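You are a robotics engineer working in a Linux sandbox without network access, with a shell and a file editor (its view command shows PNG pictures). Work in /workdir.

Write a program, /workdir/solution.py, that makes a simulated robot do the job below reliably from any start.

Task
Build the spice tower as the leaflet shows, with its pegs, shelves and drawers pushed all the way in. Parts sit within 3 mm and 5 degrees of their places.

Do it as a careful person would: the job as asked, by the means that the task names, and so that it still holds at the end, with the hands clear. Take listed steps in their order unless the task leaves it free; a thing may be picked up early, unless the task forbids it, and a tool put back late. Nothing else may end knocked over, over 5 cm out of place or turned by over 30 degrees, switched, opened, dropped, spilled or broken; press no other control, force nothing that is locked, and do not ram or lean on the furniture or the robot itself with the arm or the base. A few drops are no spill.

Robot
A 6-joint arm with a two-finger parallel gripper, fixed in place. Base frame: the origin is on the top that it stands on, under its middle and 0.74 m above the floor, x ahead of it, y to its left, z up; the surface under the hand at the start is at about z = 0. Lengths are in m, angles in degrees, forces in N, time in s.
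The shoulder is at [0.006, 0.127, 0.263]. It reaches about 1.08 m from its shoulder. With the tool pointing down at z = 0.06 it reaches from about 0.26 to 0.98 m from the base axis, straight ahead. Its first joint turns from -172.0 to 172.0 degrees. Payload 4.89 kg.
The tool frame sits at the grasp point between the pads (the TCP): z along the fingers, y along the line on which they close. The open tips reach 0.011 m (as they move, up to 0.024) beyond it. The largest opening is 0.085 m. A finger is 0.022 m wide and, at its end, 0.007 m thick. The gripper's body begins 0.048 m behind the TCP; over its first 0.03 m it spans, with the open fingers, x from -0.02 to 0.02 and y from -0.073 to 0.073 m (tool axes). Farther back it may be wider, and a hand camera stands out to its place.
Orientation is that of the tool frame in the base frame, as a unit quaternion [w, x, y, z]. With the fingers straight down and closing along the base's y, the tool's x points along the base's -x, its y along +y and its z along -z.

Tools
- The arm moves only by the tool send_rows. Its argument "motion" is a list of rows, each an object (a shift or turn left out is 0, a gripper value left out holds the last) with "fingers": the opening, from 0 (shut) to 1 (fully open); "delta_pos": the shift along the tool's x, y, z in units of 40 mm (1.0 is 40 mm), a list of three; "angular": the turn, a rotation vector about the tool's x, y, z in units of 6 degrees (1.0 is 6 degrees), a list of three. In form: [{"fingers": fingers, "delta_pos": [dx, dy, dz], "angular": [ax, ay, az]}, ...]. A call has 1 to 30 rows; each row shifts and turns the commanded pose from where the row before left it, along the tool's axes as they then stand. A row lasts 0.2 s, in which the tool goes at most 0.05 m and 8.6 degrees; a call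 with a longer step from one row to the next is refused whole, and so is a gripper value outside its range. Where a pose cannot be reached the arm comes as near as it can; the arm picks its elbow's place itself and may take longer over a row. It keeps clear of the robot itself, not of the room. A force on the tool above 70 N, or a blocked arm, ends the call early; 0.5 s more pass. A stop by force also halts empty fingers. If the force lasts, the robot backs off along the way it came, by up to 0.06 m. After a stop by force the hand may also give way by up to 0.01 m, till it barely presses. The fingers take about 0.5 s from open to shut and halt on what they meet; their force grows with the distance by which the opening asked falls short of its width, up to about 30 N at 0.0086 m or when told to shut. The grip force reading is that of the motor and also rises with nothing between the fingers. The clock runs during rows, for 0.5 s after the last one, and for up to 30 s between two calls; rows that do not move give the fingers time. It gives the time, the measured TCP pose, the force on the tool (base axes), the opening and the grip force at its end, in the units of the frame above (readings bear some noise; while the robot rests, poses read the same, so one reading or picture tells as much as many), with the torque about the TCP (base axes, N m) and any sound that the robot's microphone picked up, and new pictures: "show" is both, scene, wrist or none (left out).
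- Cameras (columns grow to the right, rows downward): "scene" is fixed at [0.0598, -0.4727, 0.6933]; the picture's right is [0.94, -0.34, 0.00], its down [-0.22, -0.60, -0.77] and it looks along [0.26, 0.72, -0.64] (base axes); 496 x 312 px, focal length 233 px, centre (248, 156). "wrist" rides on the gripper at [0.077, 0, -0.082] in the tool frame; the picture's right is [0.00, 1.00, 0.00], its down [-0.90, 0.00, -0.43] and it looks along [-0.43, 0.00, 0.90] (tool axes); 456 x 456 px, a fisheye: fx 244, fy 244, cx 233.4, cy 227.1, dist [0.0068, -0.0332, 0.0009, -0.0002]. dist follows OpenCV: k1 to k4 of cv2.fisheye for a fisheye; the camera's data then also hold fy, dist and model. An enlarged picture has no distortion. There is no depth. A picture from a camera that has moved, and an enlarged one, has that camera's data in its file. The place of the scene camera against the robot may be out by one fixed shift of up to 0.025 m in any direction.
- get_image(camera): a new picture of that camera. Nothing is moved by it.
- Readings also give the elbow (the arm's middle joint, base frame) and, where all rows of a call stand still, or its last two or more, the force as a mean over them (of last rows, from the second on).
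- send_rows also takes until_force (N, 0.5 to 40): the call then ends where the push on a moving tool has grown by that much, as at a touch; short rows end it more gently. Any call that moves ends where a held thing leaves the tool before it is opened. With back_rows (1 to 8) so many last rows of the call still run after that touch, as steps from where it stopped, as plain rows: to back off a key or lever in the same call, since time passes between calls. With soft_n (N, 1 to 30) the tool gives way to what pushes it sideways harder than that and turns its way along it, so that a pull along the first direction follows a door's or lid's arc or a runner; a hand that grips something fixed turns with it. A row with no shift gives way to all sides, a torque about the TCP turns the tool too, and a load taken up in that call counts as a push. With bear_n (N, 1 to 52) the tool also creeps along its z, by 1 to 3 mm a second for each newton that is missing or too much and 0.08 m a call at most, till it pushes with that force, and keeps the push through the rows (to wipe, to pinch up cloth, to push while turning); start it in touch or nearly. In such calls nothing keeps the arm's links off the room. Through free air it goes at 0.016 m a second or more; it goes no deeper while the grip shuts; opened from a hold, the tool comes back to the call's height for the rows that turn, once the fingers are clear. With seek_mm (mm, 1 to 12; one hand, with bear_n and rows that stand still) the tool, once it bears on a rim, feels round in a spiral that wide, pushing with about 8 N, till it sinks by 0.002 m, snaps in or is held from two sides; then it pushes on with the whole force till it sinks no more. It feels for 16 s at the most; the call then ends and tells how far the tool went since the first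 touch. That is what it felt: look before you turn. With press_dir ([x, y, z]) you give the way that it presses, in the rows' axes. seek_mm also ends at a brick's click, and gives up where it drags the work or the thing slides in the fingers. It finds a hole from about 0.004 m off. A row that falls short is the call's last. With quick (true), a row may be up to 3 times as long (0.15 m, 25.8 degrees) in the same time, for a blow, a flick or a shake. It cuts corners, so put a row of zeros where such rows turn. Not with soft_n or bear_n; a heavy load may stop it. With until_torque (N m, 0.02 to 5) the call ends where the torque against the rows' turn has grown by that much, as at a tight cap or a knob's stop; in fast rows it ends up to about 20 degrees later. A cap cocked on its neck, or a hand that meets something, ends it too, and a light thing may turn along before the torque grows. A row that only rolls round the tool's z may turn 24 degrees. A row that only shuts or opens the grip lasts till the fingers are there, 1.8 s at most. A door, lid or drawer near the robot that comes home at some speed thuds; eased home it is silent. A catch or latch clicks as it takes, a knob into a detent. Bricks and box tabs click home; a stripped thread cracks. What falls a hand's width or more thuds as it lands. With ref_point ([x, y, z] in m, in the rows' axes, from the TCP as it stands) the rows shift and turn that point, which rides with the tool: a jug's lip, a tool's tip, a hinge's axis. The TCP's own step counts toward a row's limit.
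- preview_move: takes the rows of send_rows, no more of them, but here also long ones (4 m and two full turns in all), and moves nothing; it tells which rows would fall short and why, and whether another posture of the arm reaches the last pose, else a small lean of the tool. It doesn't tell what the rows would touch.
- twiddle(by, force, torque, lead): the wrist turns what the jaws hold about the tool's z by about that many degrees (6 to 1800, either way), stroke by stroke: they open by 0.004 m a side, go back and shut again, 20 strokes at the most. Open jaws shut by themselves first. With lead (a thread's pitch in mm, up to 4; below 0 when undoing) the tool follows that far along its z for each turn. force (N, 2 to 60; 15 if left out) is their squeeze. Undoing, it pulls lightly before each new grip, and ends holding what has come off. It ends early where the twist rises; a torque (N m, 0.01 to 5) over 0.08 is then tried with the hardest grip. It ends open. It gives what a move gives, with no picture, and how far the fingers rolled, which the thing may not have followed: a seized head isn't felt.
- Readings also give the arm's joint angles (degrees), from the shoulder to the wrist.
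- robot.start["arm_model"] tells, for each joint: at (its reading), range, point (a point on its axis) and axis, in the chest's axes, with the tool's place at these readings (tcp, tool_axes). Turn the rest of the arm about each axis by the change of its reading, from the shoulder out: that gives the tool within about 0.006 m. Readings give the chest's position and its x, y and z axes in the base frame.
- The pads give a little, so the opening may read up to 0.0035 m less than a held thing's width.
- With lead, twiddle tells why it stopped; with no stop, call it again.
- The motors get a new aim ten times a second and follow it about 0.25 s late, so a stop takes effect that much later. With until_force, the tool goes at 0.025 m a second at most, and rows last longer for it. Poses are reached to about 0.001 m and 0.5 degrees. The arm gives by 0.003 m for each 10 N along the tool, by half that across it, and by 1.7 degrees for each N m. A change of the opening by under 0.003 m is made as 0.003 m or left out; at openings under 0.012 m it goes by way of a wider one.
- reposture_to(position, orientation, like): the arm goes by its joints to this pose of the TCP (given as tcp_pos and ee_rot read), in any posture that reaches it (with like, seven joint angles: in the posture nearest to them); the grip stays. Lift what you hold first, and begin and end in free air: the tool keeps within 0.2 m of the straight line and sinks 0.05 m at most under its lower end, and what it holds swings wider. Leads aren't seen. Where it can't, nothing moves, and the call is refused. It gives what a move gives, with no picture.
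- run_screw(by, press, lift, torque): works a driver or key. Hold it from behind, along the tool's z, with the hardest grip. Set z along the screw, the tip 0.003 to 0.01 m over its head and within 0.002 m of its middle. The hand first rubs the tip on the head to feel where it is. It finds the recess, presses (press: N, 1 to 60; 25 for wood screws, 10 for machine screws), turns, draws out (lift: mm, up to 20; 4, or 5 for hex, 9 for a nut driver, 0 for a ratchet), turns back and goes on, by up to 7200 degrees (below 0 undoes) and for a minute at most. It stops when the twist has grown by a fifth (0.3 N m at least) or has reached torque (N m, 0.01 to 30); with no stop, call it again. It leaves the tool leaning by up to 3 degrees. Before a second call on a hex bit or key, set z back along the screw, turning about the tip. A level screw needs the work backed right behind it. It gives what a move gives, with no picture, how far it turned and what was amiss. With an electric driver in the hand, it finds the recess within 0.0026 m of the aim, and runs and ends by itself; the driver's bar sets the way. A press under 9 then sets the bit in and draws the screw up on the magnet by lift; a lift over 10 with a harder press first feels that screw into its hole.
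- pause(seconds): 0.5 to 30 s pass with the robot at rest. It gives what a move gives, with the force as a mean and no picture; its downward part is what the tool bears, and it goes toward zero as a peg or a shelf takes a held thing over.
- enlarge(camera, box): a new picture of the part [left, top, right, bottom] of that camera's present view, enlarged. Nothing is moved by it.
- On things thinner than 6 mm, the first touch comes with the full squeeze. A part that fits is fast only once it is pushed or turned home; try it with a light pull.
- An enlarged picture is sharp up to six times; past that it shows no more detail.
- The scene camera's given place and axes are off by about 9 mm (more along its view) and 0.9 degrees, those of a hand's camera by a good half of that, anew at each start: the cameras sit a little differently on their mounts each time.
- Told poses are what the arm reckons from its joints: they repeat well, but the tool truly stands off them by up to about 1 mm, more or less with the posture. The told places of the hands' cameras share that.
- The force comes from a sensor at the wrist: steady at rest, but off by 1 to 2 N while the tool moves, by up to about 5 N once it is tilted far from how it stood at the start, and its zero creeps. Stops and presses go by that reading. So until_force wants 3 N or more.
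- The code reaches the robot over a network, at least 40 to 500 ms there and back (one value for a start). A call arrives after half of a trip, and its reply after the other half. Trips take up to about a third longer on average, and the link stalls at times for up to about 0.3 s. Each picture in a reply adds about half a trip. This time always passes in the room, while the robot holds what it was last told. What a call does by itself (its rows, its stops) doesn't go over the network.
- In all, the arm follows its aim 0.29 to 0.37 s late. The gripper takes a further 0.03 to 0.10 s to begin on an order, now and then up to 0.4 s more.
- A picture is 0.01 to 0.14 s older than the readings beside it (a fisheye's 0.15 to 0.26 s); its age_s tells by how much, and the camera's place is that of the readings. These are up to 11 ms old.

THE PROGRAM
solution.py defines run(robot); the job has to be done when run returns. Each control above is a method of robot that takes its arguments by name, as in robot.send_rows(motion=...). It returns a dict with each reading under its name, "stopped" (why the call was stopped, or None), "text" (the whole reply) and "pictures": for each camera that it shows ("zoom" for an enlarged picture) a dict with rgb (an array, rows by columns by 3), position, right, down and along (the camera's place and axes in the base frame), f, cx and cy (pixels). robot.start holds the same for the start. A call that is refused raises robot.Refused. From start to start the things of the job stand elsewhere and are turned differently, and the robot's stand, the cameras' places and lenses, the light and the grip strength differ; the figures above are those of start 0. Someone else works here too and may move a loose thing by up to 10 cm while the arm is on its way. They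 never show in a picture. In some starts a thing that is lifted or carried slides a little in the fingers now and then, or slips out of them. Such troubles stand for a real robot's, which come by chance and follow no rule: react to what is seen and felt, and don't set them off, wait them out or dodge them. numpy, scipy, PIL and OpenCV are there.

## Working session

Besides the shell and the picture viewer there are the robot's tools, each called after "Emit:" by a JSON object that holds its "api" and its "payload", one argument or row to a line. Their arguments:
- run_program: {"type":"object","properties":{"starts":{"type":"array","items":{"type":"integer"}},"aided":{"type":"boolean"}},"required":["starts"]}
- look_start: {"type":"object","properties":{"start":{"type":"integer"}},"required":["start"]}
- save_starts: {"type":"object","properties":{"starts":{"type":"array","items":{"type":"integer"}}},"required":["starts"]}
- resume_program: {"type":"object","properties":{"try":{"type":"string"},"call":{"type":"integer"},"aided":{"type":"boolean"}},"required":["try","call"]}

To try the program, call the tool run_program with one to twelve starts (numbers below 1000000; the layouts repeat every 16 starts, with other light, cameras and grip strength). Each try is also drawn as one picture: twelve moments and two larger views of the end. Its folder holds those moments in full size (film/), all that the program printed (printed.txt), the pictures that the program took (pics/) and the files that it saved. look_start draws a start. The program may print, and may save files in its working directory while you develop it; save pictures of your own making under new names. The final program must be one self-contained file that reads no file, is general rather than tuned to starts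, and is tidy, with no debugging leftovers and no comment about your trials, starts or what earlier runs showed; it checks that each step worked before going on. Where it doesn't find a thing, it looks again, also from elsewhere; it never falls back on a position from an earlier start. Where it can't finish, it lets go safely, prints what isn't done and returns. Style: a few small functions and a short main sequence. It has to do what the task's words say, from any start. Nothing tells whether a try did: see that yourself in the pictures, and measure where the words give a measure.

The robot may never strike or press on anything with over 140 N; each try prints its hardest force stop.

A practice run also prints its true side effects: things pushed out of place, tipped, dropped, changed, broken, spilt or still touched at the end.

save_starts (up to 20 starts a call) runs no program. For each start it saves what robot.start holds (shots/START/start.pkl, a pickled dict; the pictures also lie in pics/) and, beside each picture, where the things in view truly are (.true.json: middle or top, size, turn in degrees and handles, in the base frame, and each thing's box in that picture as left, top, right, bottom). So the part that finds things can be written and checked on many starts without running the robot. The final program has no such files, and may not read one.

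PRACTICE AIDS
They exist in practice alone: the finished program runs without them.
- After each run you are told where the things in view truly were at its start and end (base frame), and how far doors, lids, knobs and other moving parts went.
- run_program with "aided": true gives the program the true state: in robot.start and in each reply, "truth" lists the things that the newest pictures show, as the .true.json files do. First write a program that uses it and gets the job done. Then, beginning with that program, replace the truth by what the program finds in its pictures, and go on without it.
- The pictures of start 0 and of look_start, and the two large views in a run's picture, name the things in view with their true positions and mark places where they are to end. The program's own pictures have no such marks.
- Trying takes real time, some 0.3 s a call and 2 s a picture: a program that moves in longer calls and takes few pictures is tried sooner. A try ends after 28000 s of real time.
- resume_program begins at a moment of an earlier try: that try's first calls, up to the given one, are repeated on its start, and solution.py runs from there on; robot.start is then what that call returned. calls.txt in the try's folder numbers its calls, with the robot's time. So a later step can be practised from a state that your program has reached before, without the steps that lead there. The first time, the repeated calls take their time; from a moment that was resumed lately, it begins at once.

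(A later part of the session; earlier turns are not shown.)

```bash
cd /workdir; cat src/h_handling.py src/i_job.py
```

```text
# ---------------------------------------------------------------- handling

def let_go(arm, opening):
    if arm.load:
        arm.release()
    arm.fingers(opening)
    arm.slide(arm.aim @ shift(z=-60), 70)


def take(arm, eyes, thing, grip):
    """Closes the fingers on the thing and lifts it clear."""
    thing.tries.append((grip, thing.pose))
    arm.fingers(grip.opening)
    arm.travel(thing.pose @ grip.pose @ shift(z=-60))
    eyes.confirm(thing)
    arm.slide(thing.pose @ grip.pose @ shift(z=-40))
    try:
        if ease(arm, [thing.pose @ grip.pose], speed=25) > 2:
            arm.mistrust(thing.middle, 130)
            raise Setback(f'the fingers met something on their way to the {thing.name}')
        eyes.confirm(thing)
        arm.fingers(0)
        if abs(arm.width - grip.width) > 3.5:
            raise Setback(f'the fingers missed the {thing.name}')
    except Setback:
        let_go(arm, grip.opening)
        thing.lost = True
        raise
    arm.load, arm.grip, arm.hold = thing, grip, inv(grip.pose)
    if not arm.slide([pose @ grip.pose for pose in lifting(thing, arm.aim @ arm.hold, grip)[1:]], 50) or not eyes.measure_hold():
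        raise Setback(f'the {thing.name} did not come up as it should')


def lay_down(arm, eyes, pose):
    """Sets the held thing down at the pose, feeling for the surface."""
    *lowering, above = lifting(arm.load, pose, arm.grip)
    arm.travel(above @ inv(arm.hold))
    eyes.measure_hold()
    arm.slide([shift(z=12) @ lowered @ inv(arm.hold) for lowered in lowering[::-1]], 50)
    ease(arm, [shift(z=height) @ pose @ inv(arm.hold) for height in (2, 0.5, -1)], 2.5)
    let_go(arm, arm.grip.opening)


def shove(arm, start, end):
    """Pushes what lies between these poses along with the shut fingers, gently."""
    arm.fingers(0)
    arm.travel(start @ shift(z=-60))
    arm.slide(start @ shift(z=-30))
    if ease(arm, [start], speed=25) < 2:
        arm.slide(end, 25, until_force=6)
    arm.slide(arm.aim @ shift(z=-60), 70)


def ease(arm, poses, limit=4, speed=15):
    """Goes through the poses, feeling at each, till a force over the limit resists. Gives the way that is left."""
    calm, way = arm.force, unit(poses[-1][:3, 3] - arm.aim[:3, 3])
    for pose in poses:
        if not arm.slide(pose, speed, rest=4, until_force=max(6, limit + 2)) or (calm - arm.force) @ way > limit:
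            break
    return (poses[-1] - arm.pose)[:3, 3] @ way


def approach(arm, eyes, tower, pose):
    """Takes the tool to a pose against the tower, and measures the tower from there or else from elsewhere."""
    arm.travel(tower.base.pose @ pose)
    if not eyes.measure_tower(tower):
        eyes.find_tower(tower)
        if not tower.parts and not workable(arm, tower.base.pose, 2):
            tower.base.lost = True
            raise Setback('the base has been moved')
        arm.travel(tower.base.pose @ pose)


def insert(arm, eyes, tower, place):
    """Lines the held part up with its seat by sight, and eases it in as far as the fingers have room."""
    thing, kind, length = arm.load, arm.load.kind, norm(arm.load.kind.entry)
    closing = arm.grip.pose[:3, 1]
    unsure = unit(np.cross(kind.entry, closing)) if kind.entry[2] else np.array([0, 0, 1])

    def tool(far, aside=(0, 0, 0)):
        return tower.base.pose @ short_of(kind, place, far) @ shift(*aside) @ shift(z=kind.lift) @ inv(arm.hold)

    def measure_hold():
        if not eyes.measure_hold():
            raise Setback(f'the {thing.name} does not sit right in the fingers')

    approach(arm, eyes, tower, inv(tower.base.pose) @ tool(length + 40))
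    start = arm.aim
    measure_hold()
    try:
        for aside in ((0, 0, 0), 1.3 * unsure, -1.3 * unsure, closing, -closing):
            arm.slide(tool(length + 9, aside), 40, rest=4)
            measure_hold()
            eyes.measure_tower(tower, spreads=(1, 2))
            gap, left = room_to_fit(arm, thing, tower.base.pose @ place, replace(arm.grip, pose=inv(arm.hold)), run_up=3, slack=4)
            if gap < -1:
                raise Setback(f'the hand has no room to put the {thing.name} in')
            arm.slide(tool(length + 3, aside), 30, rest=4)
            stations = [length - 1, length - 4, *np.linspace(length - 8, left, int(length - left) // 12 + 2)]
            if ease(arm, [tool(far, aside) for far in stations], 8 if kind.entry[2] else 1.2) < 2.5:
                let_go(arm, arm.grip.opening)
                return tower.add(thing)
        raise Setback(f'the {thing.name} does not go in')
    except Setback:
        arm.slide([tool(length + 9), start], 30)
        raise


def shortfall(tower, thing, place):
    """How far the part still has to go into its place."""
    return -between(place, tower.parts[thing])[:3] @ unit(np.array(thing.kind.entry, float))


def push_home(arm, eyes, tower, thing, place):
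    """Pushes a peg, a shelf or a drawer in with the fingertips."""
    push, short = choose_push(arm, thing, tower.base.pose @ place), max(shortfall(tower, thing, place), 0)
    if not push:
        raise Setback(f'the hand has no room to push the {thing.name}')

    def tool(far):
        return short_of(thing.kind, tower.base.pose @ place, far) @ push.pose

    arm.fingers(push.opening)
    approach(arm, eyes, tower, inv(tower.base.pose) @ tool(70))
    arm.slide(tool(short + 16), 50, rest=4)
    left = ease(arm, [tool(far) for far in [*np.linspace(short, 0, int(short) // 10 + 2), -1.5, -3]], 1.5)
    thing.pose = short_of(thing.kind, tower.base.pose @ place, max(left - 3, 0))
    tower.add(thing)
    arm.slide(tool(left + 4), 8, rest=0)
    arm.slide(tool(70), 70)


# ---------------------------------------------------------------- the job

class Job:
    """The steps of the job. Each may be begun again after a setback."""

    def __init__(self, robot):
        self.arm = Arm(robot)
        self.eyes = Eyes(self.arm)
        self.tower = self.leaflet = self.leaflet_home = None
        self.fitted = {}    # the part that was put in at each step of the plan

    def persist(self, action, *arguments, patience=12):
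        """Begins the action again after each setback, as long as the patience lasts."""
        while patience > 0:
            try:
                self.arm.recover()
                if self.arm.load:
                    self.put_back()
                return action(*arguments)
            except (Setback, self.arm.robot.Refused) as setback:
                print(f'Setback: {setback}.')
                patience -= getattr(setback, 'gravity', 1)
        raise Setback('the step is given up')

    def put_back(self):
        """Lays the load down where it was taken, or else where the hand can."""
        arm, thing = self.arm, self.arm.load
        grip = replace(arm.grip, pose=inv(arm.hold))
        poses = (pose for pose in [thing.pose, *spare_poses(arm, thing)] if room_to_take(arm, thing, pose, grip) > -0.5)
        lay_down(arm, self.eyes, next(poses, thing.pose))
        thing.lost = True

    def discover(self, name, kind, pictures, centre, reach):
        matches = recognise(kind, pictures, centre, reach, self.arm.things)
        if not matches or matches[0][0] < LIKELY:
            raise Setback(f'the {name} is not to be seen')
        self.arm.things.append(Thing(name, kind, matches[0][1]))
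        return self.arm.things[-1]

    def survey(self):
        """Finds the base, the leaflet and the boards from high up, and with them how the camera sits."""
        arm, eyes = self.arm, self.eyes
        del arm.things[1:]
        arm.slide(shift(z=470 - arm.aim[2, 3]) @ arm.aim, 200)
        sweep, over = [], []
        for azimuth in np.array([15, -15, -45]) + RANDOM.uniform(-5, 5):
            arm.travel(turn(z=azimuth) @ shift(620, 0, 470) @ DOWN)
            sweep.append(eyes.picture())
        calibrate_on_table(eyes.camera, sweep)
        calibrate_on_pads(eyes.camera, sweep)
        base = self.discover('base', BASE, sweep, (450, -100), 750)
        azimuth = max(np.degrees(np.arctan2(base.middle[1], base.middle[0])), -52)
        for roll in np.array([-105, 0, 105]) + RANDOM.uniform(-10, 10):
            arm.travel(turn(z=azimuth) @ shift(min(norm(base.middle[:2]), 680), 0, 470) @ turn(z=roll) @ DOWN)
            over.append(eyes.picture())
        self.leaflet = self.discover('leaflet', LEAFLET, over, base.middle, 520)
        for name, kind in PACKED_BOARDS.items():
            board = self.discover(name, kind, over, base.middle, 520)
            board.pose = levelled(board.pose)
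        self.tower = Tower(base)
        self.calibrate()

    def calibrate(self):
        base = self.tower.base
        pictures = self.eyes.views(base.middle, 100, 250, 4, (35, 22, 48))
        base.pose, misfit = calibrate_on_base(self.eyes.camera, pictures, base.pose)
        if len(pictures) < 2 or misfit > 4:
            raise Setback('the pictures of the base do not agree')

    def move_leaflet(self, pose):
        arm, leaflet = self.arm, self.leaflet
        grip = next(taking_grips(arm, leaflet, pose, taking_grips(arm, leaflet, leaflet.pose, LEAFLET.grips)), None)
        if grip is None:
            raise Setback('there is no way to take the leaflet')
        take(arm, self.eyes, leaflet, grip)
        if self.leaflet_home is None:
            self.leaflet_home = levelled(leaflet.pose)
        lay_down(arm, self.eyes, pose)

    def clear_leaflet(self):
        """Stands the leaflet a little aside if the arm's shoulder would touch it."""
        if self.leaflet.lost:
            self.eyes.find(self.leaflet)
        pose = levelled(self.leaflet.pose)
        if hinders(self.arm, self.leaflet, pose):
            places = (pose @ shift(way * (far + 30)) for far in range(60, 220, 20) for way in (1, -1)
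                      if not hinders(self.arm, self.leaflet, pose @ shift(way * far, 20)))
            self.move_leaflet(next(places, pose))
            self.calibrate()

    def return_leaflet(self):
        for _ in range(3 * (self.leaflet_home is not None)):
            self.eyes.find(self.leaflet)
            if norm(between(self.leaflet_home, self.leaflet.pose)) < 20:
                return
            self.move_leaflet(self.leaflet_home)

    def find_parts(self, board):
        """Finds the parts that came on a board."""
        arm, eyes = self.arm, self.eyes
        pictures = eyes.wide_views(board.middle)
        board.pose = levelled(fit(board.kind.shape, board.pose, np.diag([25, 25, 0.3, 0.01, 0.01, 2]), pictures).pose)
        arm.things = [thing for thing in arm.things if thing.name not in dict(ON_BOARD[board.name])]
        for name, spot in ON_BOARD[board.name]:
            part = Thing(name, next(kind for other, kind, _ in PLAN if other == name), board.pose, lost=True)
            places = [apply(board.pose, spot)] if spot else eyes.leads(part, board.middle, pictures)
            if not any(eyes.spot(part, place) for place in places):
                eyes.find(part)
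            arm.things.append(part)
        board.kind = BOARDS[board.name]

    def set_base(self):
        """Leaves the base where the tower can be built, moving it there if need be."""
        arm, eyes, base = self.arm, self.eyes, self.tower.base
        for _ in range(3):
            eyes.find(base)
            eyes.find_front(base)
            eyes.confirm(base)
            if workable(arm, base.pose, 3):
                return
            grip, site = choose_site(arm, base)
            take(arm, eyes, base, grip)
            lay_down(arm, eyes, site)
        raise Setback('the base does not stand where the tower can be built')

    def lay_anew(self, thing, fitting, stage):
        """Moves or turns a part so that it comes nearer to being taken for fitting. False if there is no way."""
        plan = regrip_plan(stage, thing, takers(self.arm, thing), fitting)
        if plan:
            take(self.arm, self.eyes, thing, plan[0])
            lay_down(self.arm, self.eyes, plan[1])
            thing.lost = True
        return bool(plan)

    def push_out(self, thing):
        """Pushes a part that cannot be taken into the open. False if there is no way."""
        plan, thing.lost = shove_plan(self.arm, thing), True
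        if plan:
            shove(self.arm, *plan)
            self.arm.mistrust(thing.middle + (plan[1] - plan[0])[:3, 3], thing.kind.shape.radius)
        return bool(plan)

    def clear_forecourt(self, but):
        """Lays the loose drawers elsewhere that are in the way in front of the tower."""
        for thing in self.arm.known(but, *self.tower.parts):
            if thing.name.endswith('drawer') and collide(FORECOURT, self.tower.base.pose, thing.kind.shape, thing.pose):
                if not self.lay_anew(thing, thing.kind.grips, self.arm):
                    self.push_out(thing)

    def find_lost(self):
        if any(thing.lost for thing in (self.tower.base, *self.tower.parts)):
            if self.tower.parts:
                self.eyes.find_tower(self.tower)
            else:
                self.set_base()
        for thing in self.arm.things:
            if thing.lost:
                self.eyes.find(thing)

    def lay_out(self):
        """Readies the small parts while the tower is not yet in the hand's way."""
        arm, site = self.arm, self.tower.base.pose
        stage = staged(arm, arm.things + [Thing('tower', assembly(3), site)])
        for thing in arm.things * 3:
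            self.find_lost()
            fitting = [grip for name, _, place in PLAN[3:] if name == thing.name for grip in fitting_grips(stage, thing, site @ place)]
            if fitting and not any(taking_grips(stage, thing, thing.pose, fitting if thing.kind is PEG else thing.kind.grips)):
                self.lay_anew(thing, fitting, stage)

    def fetch(self, name, place):
        """Takes a part of that name in a grip with which it can be fitted, laying it anew if need be."""
        arm, eyes = self.arm, self.eyes
        loose = [thing for thing in arm.things if thing.name == name and thing not in self.tower.parts]
        for _ in range(5):
            self.find_lost()
            thing, fitting, grip = choose_part(arm, loose, self.tower.base.pose @ place)
            if grip:
                take(arm, eyes, thing, grip)
                return thing
            if not fitting:
                self.clear_forecourt(thing)
            elif not any(self.lay_anew(thing, fitting, arm) for thing in loose) and not any(map(self.push_out, loose)):
                break
        raise Setback(f'the {name} cannot be taken the right way')

    def fit_part(self, number):
        """Does one step of the plan, and sees that the part is home."""
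        arm, eyes, tower = self.arm, self.eyes, self.tower
        name, kind, place = PLAN[number]
        self.find_lost()
        if self.fitted.get(number) not in tower.parts:
            self.fitted[number] = self.fetch(name, place)
            insert(arm, eyes, tower, place)
            if kind.pushed:
                push_home(arm, eyes, tower, self.fitted[number], place)
        thing = self.fitted[number]
        for allowed in (1.2, 1.6, 2.2):
            eyes.inspect(tower, thing)
            if shortfall(tower, thing, place) < (2.5 if kind.entry[2] else allowed):
                tower.done = max(tower.done, number + 1)
                return
            if kind.pushed:
                push_home(arm, eyes, tower, thing, place)
        raise Setback(f'the {name} is not all the way in')

    def withdraw(self):
        """Takes the hand clear; what it still holds is first set down right below."""
        arm = self.arm
        arm.recover()
        if arm.load:
            ease(arm, [shift(z=-arm.load.kind.shape.foot(arm.aim @ arm.hold)) @ arm.aim], speed=25)
            let_go(arm, arm.grip.opening)
        arm.travel(raised(arm.aim, 420))


def run(robot):
    job = Job(robot)
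    try:
        job.persist(job.survey)
        job.persist(job.clear_leaflet)
        for board in [thing for thing in job.arm.things if thing.name in BOARDS]:
            job.persist(job.find_parts, board)
        job.persist(job.set_base)
        job.persist(job.lay_out)
        for number in range(len(PLAN)):
            job.persist(job.fit_part, number)
        for number in (9, 8, 7, 4, 3):
            job.persist(job.fit_part, number)
        print('The tower is built.')
    except Setback:
        print('Not done:', ', '.join(name for name, _, _ in PLAN[job.tower.done if job.tower else 0:]) or 'the last check')
    with suppress(Setback):
        job.persist(job.return_leaflet, patience=6)
    with suppress(Setback):
        job.withdraw()
```

```bash
cd /workdir; cat src/f_eyes.py; cat dev/x_log.py; cat dev/build.sh dev/r.sh
```

```text
# ---------------------------------------------------------------- looking

ALL_ROUND = range(0, 360, 20)
SURE, LIKELY = 0.32, 0.2     # the ratings of a thing that is found from close by, and from far off
PLAIN, FAINT = 0.16, 0.11    # the support for a thing that is measured, or just there


class Eyes:
    """Takes the wrist camera to things, finds them and measures them."""

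    def __init__(self, arm):
        data = arm.reply['pictures']['wrist']
        told = shift(*np.multiply(data['position'], 1000))
        told[:3, :3] = Rotation.from_matrix(np.c_[data['right'], data['down'], data['along']]).as_matrix()
        self.arm, self.camera = arm, Camera(inv(arm.pose) @ told, SWIVEL_SIGMAS)
        self.first = Picture(data, self.camera, arm.pose, arm.width)

    def picture(self, points=None):
        """The whole view, or the part of it that has these points, enlarged."""
        arm, size = self.arm, len(self.first.tones)
        if points is None:
            data = arm.robot.get_image(camera='wrist')['pictures']['wrist']
        else:
            pixels = self.first.pixels(apply(self.first.tool @ inv(arm.pose), points)).clip(0, size)
            distance = norm(apply(inv(arm.pose @ LENS), points), axis=1).mean()
            half = min(max(np.ptp(pixels, axis=0).max() / 2 + 10, 50 * self.first.focal / distance), 160)
            middle = ((pixels.min(0) + pixels.max(0)) / 2).clip(half, size - half)
            data = arm.robot.enlarge(camera='wrist', box=[int(v) for v in np.r_[middle - half, middle + half]])['pictures']['zoom']
        return Picture(data, self.camera, arm.pose, arm.width)

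    def around(self, *but):
        """The things in known places, the load among them."""
        arm = self.arm
        return arm.known(*but) + ([] if arm.load in (None, *but) else [replace(arm.load, pose=arm.pose @ arm.hold)])

    def go_to_see(self, target, distance, slants, yaws, earlier, room):
        """Takes the camera to the nearest free place with a new view of the target. False if there is none."""
        arm, now = self.arm, joints_for(self.arm.aim, 30)
        options = []
        for (rank, slant), yaw in itertools.product(enumerate(slants), yaws):
            lens = shift(*target) @ turn(z=yaw) @ turn(y=-slant) @ DOWN @ shift(z=-distance) @ turn(y=-12)
            joints = joints_for(lens @ inv(LENS))
            fresh = all(unit(lens[:3, 3] - target) @ unit(picture.eye - target) < 0.86 for picture in earlier)
            if joints is not None and fresh:
                options.append((abs(joints - now).max() + 70 * rank, lens))
        for _, lens in sorted(options, key=lambda option: option[0]):
            hidden = any(shape.hides(apply(inv(pose), [target]), apply(inv(pose), lens[:3, 3]), 3)[0]
                         for shape, pose in scenery(arm.known()) if not encloses(shape, pose, target))
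            tool = lens @ inv(LENS)
            if not hidden and arm.clearance(tool, laden=True) > room and (way := arm.way_to(tool)):
                arm.go(way)
                return True
        return False

    def views(self, target, radius, distance, count=2, slants=(25, 12, 40, 55), yaws=ALL_ROUND):
        """Pictures of all within the radius of the target, from different sides."""
        pictures = []
        while len(pictures) < count and any(self.go_to_see(target, distance + more, slants, yaws, pictures, room)
                                            for room in ([15] if pictures else [15, 2]) for more in (0, 80, 160)):
            across = np.array([self.arm.pose[:3, 1], np.cross(self.arm.pose[:3, 1], unit(target - apply(self.arm.pose, LENS[:3, 3])))])
            pictures.append(self.picture(target + radius * np.vstack([across, -across])))
        return pictures

    def wide_views(self, spot):
        return self.views(spot * [1, 1, 0], 215, 380, slants=(12, 25, 40))

    def leads(self, thing, spot, pictures):
        """The likeliest places for the thing in wide views of the spot."""
        matches = recognise(thing.kind, pictures, spot, 200, self.around()) if pictures else []
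        return [apply(pose, thing.kind.shape.middle) for _, pose in apart(thing.kind.shape, matches)[:3]]

    def spot(self, thing, place, reach=45):
        """Looks for a lost thing from close by. True if it lies within reach of this place."""
        radius = thing.kind.shape.radius
        yaws = heading(thing.pose) + 90 + np.arange(-60, 61, 20) if thing.kind is LEAFLET else ALL_ROUND
        pictures = self.views(place, radius + reach, radius + 170, yaws=yaws)
        matches = recognise(thing.kind, pictures, place, reach, self.around()) if pictures else []
        if matches and matches[0][0] > SURE:
            shape, pose = thing.kind.shape, matches[0][1]
            floor = min(thing.kind.floors[:2], key=lambda height: abs(height - shape.foot(pose)))
            thing.pose, thing.lost = shape.set_on(pose, max(shape.foot(pose), floor - 0.5)), False
            for other in self.arm.known(thing):
                other.lost = other.name not in BOARDS and other.kind is not STAND and collide(shape, thing.pose, other.kind.shape, other.pose)
        return not thing.lost

    def find(self, thing):
        """Measures the thing where it was last; if it is gone, searches around there and then all over the work."""
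        last = thing.middle.clip(max=(np.inf, np.inf, thing.kind.shape.radius / 2))
        thing.lost = True
        if self.spot(thing, last, 65):
            return
        for spot in [last] + [other.middle for other in self.arm.things if other.kind in (BASE, *BOARDS.values())]:
            if any(self.spot(thing, place) for place in self.leads(thing, spot, self.wide_views(spot))):
                return
        for base in [other for other in self.arm.known() if other.kind is BASE]:
            if any(self.spot(thing, apply(base.pose @ turn(z=yaw), (85, 0, 10)), 75) for yaw in range(0, 360, 90)):
                return
        self.arm.mistrust(last, 250)
        raise Setback(f'the {thing.name} is nowhere to be seen', 3)

    def find_front(self, base):
        """Turns the base's frame so that the label is at its front."""
        faces, reds = [base.pose, base.pose @ turn(z=180)], []
        for face in faces:
            yaws = heading(face) + 90 + np.array([0, -25, 25])
            pictures = self.views(apply(face, [0, -57, 13]), 70, 230, 1, (55, 42, 30), yaws)
            middle, ends = ([(picture.colours(apply(face, box(xs, (-58,), (8, 13, 18)))) @ HUES)[:, 2].mean() for picture in pictures]
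                            for xs in (tuple(range(-22, 23, 4)), (-50, -42, -34, 34, 42, 50)))
            reds.append(middle[0] - ends[0] if pictures else -0.06)
        if abs(reds[0] - reds[1]) < 0.03:
            raise Setback('the label of the base cannot be made out')
        base.pose = levelled(faces[np.argmin(reds)])

    def confirm(self, thing):
        """Checks from where the hand stands that the thing has not been moved, and measures it anew."""
        shape = thing.kind.shape
        picture = self.picture(apply(thing.pose, shape.corners))
        doubt = doubt_at_rest(shape, thing.pose, 1.5, 1.5, 0.7, 0.7, 0.7, 1.5)
        match = fit(shape, thing.pose, doubt, [picture], scenery(self.around(thing)))
        if match.seen and match.support < FAINT:
            thing.lost = True
            raise Setback(f'the {thing.name} is not where it was')
        thing.pose = match.pose

    def measure_hold(self):
        """Measures how the load sits in the fingers; it may have slid down or swivelled. False if it cannot be made out."""
        arm, shape = self.arm, self.arm.load.kind.shape
        picture = self.picture(apply(arm.pose @ arm.hold, shape.corners))
        pads = inv(arm.hold) @ shift(z=fingertips(arm.width) - 8)
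        down = np.r_[pads[:3, :3] @ (arm.pose[2, :3] * (1, 0, 1)), 0, 0, 0]
        loose = min(shape.radius / 60, 1)    # small things have no leverage to turn in the fingers
        doubts = [doubt_about(pads, play, 0.5, play, *loose ** 2 * np.array([cocked, swivel, cocked]) + 0.1) + np.outer(down, down) * slide ** 2
                  for play, slide, swivel, cocked in ((0.6, 0, 1.5, 0.8), (0.6, 8, 1, 0.8), (1, 0, 3, 3), (1, 0, 7, 1), (4, 6, 9, 2))]
        guesses = [arm.pose @ arm.hold @ pads @ turn(y=angle) @ inv(pads) for angle in (range(-45, 46, 15) if arm.grip.swivels else [0])]
        match = max((fit_plainest(shape, guess, doubts, [picture], scenery(self.around(arm.load))) for guess in guesses),
                    key=lambda match: match.support)
        seen = match.support > arm.load.kind.distinct
        if seen:
            arm.hold = inv(arm.pose) @ match.pose
        return seen

    def measure_tower(self, tower, picture=None, spreads=(1, 5)):
        """Measures where the tower stands, as seen from where the hand is now. False if it cannot be made out."""
        shape, guess = assembly(tower.done).shape, levelled(tower.base.pose)
        picture = picture or self.picture(apply(guess, shape.corners))
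        others = scenery(self.around(tower.base, *list(tower.parts)[:tower.done]))
        doubts = [np.diag(np.square([spread, spread, 0.3, 0.1, 0.1, spread / 2]))
                  + doubt_about(inv(guess) @ picture.tool, *ARM_SIGMAS) for spread in spreads]
        match = fit_plainest(shape, guess, doubts, [picture], others)
        if match.support > PLAIN:
            tower.stand_at(match.pose)
        return match.support > PLAIN

    def find_tower(self, tower):
        """Finds the tower as a whole; it may have been pushed about."""
        was, members = tower.base.pose, (tower.base, *tower.parts)
        whole = Thing('tower', assembly(tower.done), was)
        for member in members:
            member.lost = True
        self.find(whole)
        for member in members:
            member.lost = False
        tower.stand_at(min((levelled(whole.pose @ turn(z=yaw)) for yaw in BOTH), key=lambda pose: norm(between(was, pose)[3:])))

    def inspect(self, tower, thing):
        """Measures how a part sits in the tower."""
        kind, way = thing.kind, unit(np.array(thing.kind.entry, float))
        if way[1]:
            yaws = heading(tower.base.pose) + 90 + np.arange(-40, 41, 20)
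            pictures = self.views(apply(thing.pose, kind.shape.middle * (0, 0, 1) - 50 * way), 110, 270, 2, (55, 45, 65, 35), yaws)
        else:
            pictures = self.views(thing.middle, 110, 270)
        if not pictures:
            raise Setback(f'there is no view of the {thing.name}')
        stands = []
        for picture in pictures:
            if not self.measure_tower(tower, picture):
                tower.base.lost = True
                raise Setback('the tower is not where it was')
            stands.append(tower.base.pose)
        for picture, stand in zip(pictures, stands):
            picture.tool = tower.base.pose @ inv(stand) @ picture.tool
        doubts = [np.diag(np.square([*0.7 + spread * abs(way), 1, 1, 1])) for spread in (2, 8)]
        match = fit_plainest(kind.shape, thing.pose, doubts, pictures, scenery(self.around(thing)))
        if match.support < PLAIN:
            del tower.parts[thing]
            thing.lost = True
            raise Setback(f'the {thing.name} is not in its place')
        thing.pose = match.pose
        tower.add(thing)


import pickle, sys, time, builtins
np.set_printoptions(precision=1,suppress=True,linewidth=200)
LOG=[]; TXT=[]; TAG=['']; SPY=[None]
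NAMES={'spice tower base':'base','grooved side':'side','tower top':'top','locking peg':'peg','sliding shelf':'shelf','green spice drawer':'green drawer','yellow spice drawer':'yellow drawer','blue spice drawer':'blue drawer','spice tower leaflet':'leaflet','tower drawer board':'drawer board','tower panel board':'panel board'}
def note(*a):
    s=SPY[0]; TXT.append(f"[{s.n} p{len(LOG)-1} t{s.last['time']:.0f}] "+' '.join(f'{x:.2f}' if isinstance(x,(float,np.floating)) else str(x) for x in a))
def print(*a): note('##',*a); builtins.print(f'[{SPY[0].n}]',*a)
class Spy:
    "records pictures (and truth, when aided)"
    def __init__(s,robot): s.r=robot; s.start=robot.start; s.Refused=robot.Refused; s.last=robot.start; s.truth=robot.start.get('truth'); s.arm=None; s.n=0
    def __getattr__(s,n):
        def call(**k):
            r=getattr(s.r,n)(**k); s.n+=1
            if 'tcp_pos' in r:
                s.last=r
                if r['stopped'] or r.get('sound'): note('   stop',(r['stopped'] or '')[:60],r.get('sound'))
                for l in r['text'].split('\n'):
                    if 'leant' in l or 'out of reach' in l: note('## text',l[:150])
                if 'until_force' in k and TAG[0]=='ease': EASE.append(r)
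            if n in('get_image','enlarge'):
                s.truth=r.get('truth'); a=s.arm; pic=dict(list(r['pictures'].values())[0]); pic['rgb']=cv2.imencode('.png',pic['rgb'])[1]
                LOG.append(dict(tag=TAG[0],pic=pic,T=a.pose,aim=a.aim,w=a.width,truth=s.truth,load=a.load and a.load.name,hold=a.hold,things=[(t.name,t.pose,t.lost) for t in a.things],time=s.last['time'],lens=JOB[0].eyes.camera.lens,done=JOB[0].tower and JOB[0].tower.done))
            return r
        return call
JOB=[None]; EASE=[]; FITS=[]; RATES=[]
def vs(name,kind,pose):
    c=[t for t in SPY[0].truth or [] if NAMES.get(t['name'])==name]
    if not c: return '(no truth)'
    m=apply(pose,kind.shape.middle); t=min(c,key=lambda t:norm(np.array(t['centre'])*1000-m))
    return f"err{m-np.array(t['centre'])*1000} tilt {np.degrees(np.arccos(np.clip(pose[2,2],-1,1))):.1f}/{t['tilt']}"
def wrap(owner,name,after,before=None):
    f=owner[name] if isinstance(owner,dict) else getattr(owner,name)
    def g(*a,**k):
        old=TAG[0]; TAG[0]=name; pre=before(*a) if before else None; n=len(FITS); r='EXC'
        try: r=f(*a,**k); return r
        finally:
            TAG[0]=old
            try: after(r,pre,FITS[n:],*a)
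            except Exception as e: note('logfail',name,repr(e))
    if isinstance(owner,dict): owner[name]=g
    else: setattr(owner,name,g)
_fit=fit
def fit(*a): m=_fit(*a); FITS.append(round(100*float(m.support))+round(m.seen,2)); return m
_recognise=recognise
def recognise(*a): r=_recognise(*a); RATES.append([round(float(x),2) for x,_ in r[:1]]); return r
G=globals()
wrap(Eyes,'spot',lambda r,p,F,e,t,pl,*a:note(' spot',t.name,r,RATES[-1],pl.round(),vs(t.name,t.kind,t.pose) if r else ''))
wrap(Eyes,'find_front',lambda r,p,F,e,t:note(' front',heading(t.pose),[u['yaw'] for u in SPY[0].truth or [] if NAMES.get(u['name'])=='base']))
wrap(Eyes,'confirm',lambda r,p,F,e,t:note(' confirm',t.name,F,between(p,t.pose),vs(t.name,t.kind,t.pose)),lambda e,t:t.pose)
wrap(Eyes,'measure_hold',lambda r,p,F,e:note(' hold',F,between(shift(),e.arm.hold@e.arm.grip.pose),vs(e.arm.load.name,e.arm.load.kind,e.arm.pose@e.arm.hold)))
wrap(Eyes,'measure_tower',lambda r,p,F,e,t,*a:note(' tower',F,between(p,t.base.pose),vs('base',BASE,t.base.pose)),lambda e,t,*a:t.base.pose)
wrap(Eyes,'find_tower',lambda r,p,F,e,t:note('## find_tower',between(p,t.base.pose)),lambda e,t:t.base.pose)
wrap(Eyes,'inspect',lambda r,p,F,e,t,u:note(' inspect',u.name,F[-2:],u in t.parts and between(PLAN[[k for k,v in JOB[0].fitted.items() if v is u][0]][2],t.parts[u]),vs(u.name,u.kind,u.pose)))
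wrap(G,'ease',lambda r,p,F,arm,poses,*a:note(' ease',r,'off',between(arm.aim,arm.pose),'F',*[(np.array(x['contact_force'])-p[1])@arm.aim[:3,:3] for x in EASE[p[0]:]]),lambda arm,*a:(len(EASE),arm.force))
for n in ('take',): wrap(G,n,lambda *a:None,lambda arm,e,t,g:note('take',t.name,t.kind.grips.index(g)))
for n in ('lay_down','insert','push_home'): wrap(G,n,lambda r,p,F,arm,*a:note(' done w',arm.width),lambda *a,n=n:note(n))
wrap(Job,'discover',lambda r,p,F,j,n,k,*a:note(' discover',n,RATES[-1],r!='EXC' and vs(n,k,r.pose)))
wrap(G,'calibrate_on_base',lambda r,p,F,c,P,b:note(' calib',len(P),r[1],between(shift(),c.lens@inv(LENS@turn(z=90))),vs('base',BASE,r[0])))
wrap(G,'calibrate_on_pads',lambda r,p,F,c,P:note(' pads',F,np.array(c.gains)*100,between(shift(),c.lens@inv(LENS@turn(z=90)))))
wrap(Job,'fit_part',lambda *a:None,lambda j,n:note('STEP',n,PLAN[n][0],'cpu',time.process_time()))
import io,base64
ALLKINDS=[BASE,SIDE,TOP,PEG,SHELF,LEAFLET,STAND,*DRAWERS.values(),*BOARDS.values(),*PACKED_BOARDS.values()]
def snapshot(j):
    T=j.arm.things; ix=lambda t:T.index(t) if t in T else None
    return dict(things=[(t.name,ALLKINDS.index(t.kind),t.pose,t.lost) for t in T],base=ix(j.tower.base),parts=[(ix(t),p) for t,p in j.tower.parts.items()],
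        fitted={n:ix(t) for n,t in j.fitted.items()},done=j.tower.done,leaflet=ix(j.leaflet),home=j.leaflet_home,lens=j.eyes.camera.lens,gains=j.eyes.camera.gains,aim=j.arm.aim)
def restore(j,d):
    T=j.arm.things=[Thing(n,ALLKINDS[k],p,l) for n,k,p,l in d['things']]; j.tower=Tower(T[d['base']]); j.tower.parts={T[i]:p for i,p in d['parts']}
    j.tower.done=d['done']; j.fitted={n:T[i] for n,i in d['fitted'].items()}; j.leaflet=T[d['leaflet']]; j.leaflet_home=d['home']; j.eyes.camera.lens=d['lens']; j.eyes.camera.sigmas=ARM_SIGMAS; j.eyes.camera.gains=d.get('gains',(1,1,1)); j.arm.aim=d['aim']
SNAPS=[]; COUNT=[0]; STATE=[None]
_persist=Job.persist
def persist(j,action,*a,**k):
    COUNT[0]+=1
    if STATE[0] and COUNT[0]<STATE[0][1]: return
    if j.tower and not j.arm.load: SNAPS.append((SPY[0].n,COUNT[0],action.__name__+str([getattr(x,'name',x) for x in a]),snapshot(j)))
    return _persist(j,action,*a,**k)
Job.persist=persist
_init=Job.__init__
def init(s,robot):
    if STATE[0]:
        robot.n=STATE[0][0]+1; robot.last=robot.start=robot.r.send_rows(motion=[{}],show='wrist'); robot.truth=robot.start.get('truth')
    _init(s,robot); JOB[0]=s; robot.arm=s.arm
    if STATE[0]: restore(s,STATE[0][3])
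Job.__init__=init
_run=run
def run(robot):
    SPY[0]=Spy(robot)
    try: _run(SPY[0])
    except Exception as e:
        import traceback; note(traceback.format_exc()); builtins.print(traceback.format_exc(limit=-2))
    note('END cpu',time.process_time()); pickle.dump(LOG,open('log.pkl','wb')); pickle.dump(SNAPS,open('snaps.pkl','wb')); open('log.txt','w').write('\n'.join(TXT)+'\n')
#!/bin/bash
cd /workdir; cat src/[a-z]_*.py "$@" > solution.py; python3 -c "import solution" && wc -l solution.py
# r.sh run from to [width]
awk -v a=$2 -v b=$3 '{n=substr($1,2)+0; if(n>=a&&n<=b) print}' runs/$1/log.txt | sed 's/  */ /g; s/\.\([ ]\|\]\)/\1/g' | cut -c1-${4:-150}
```

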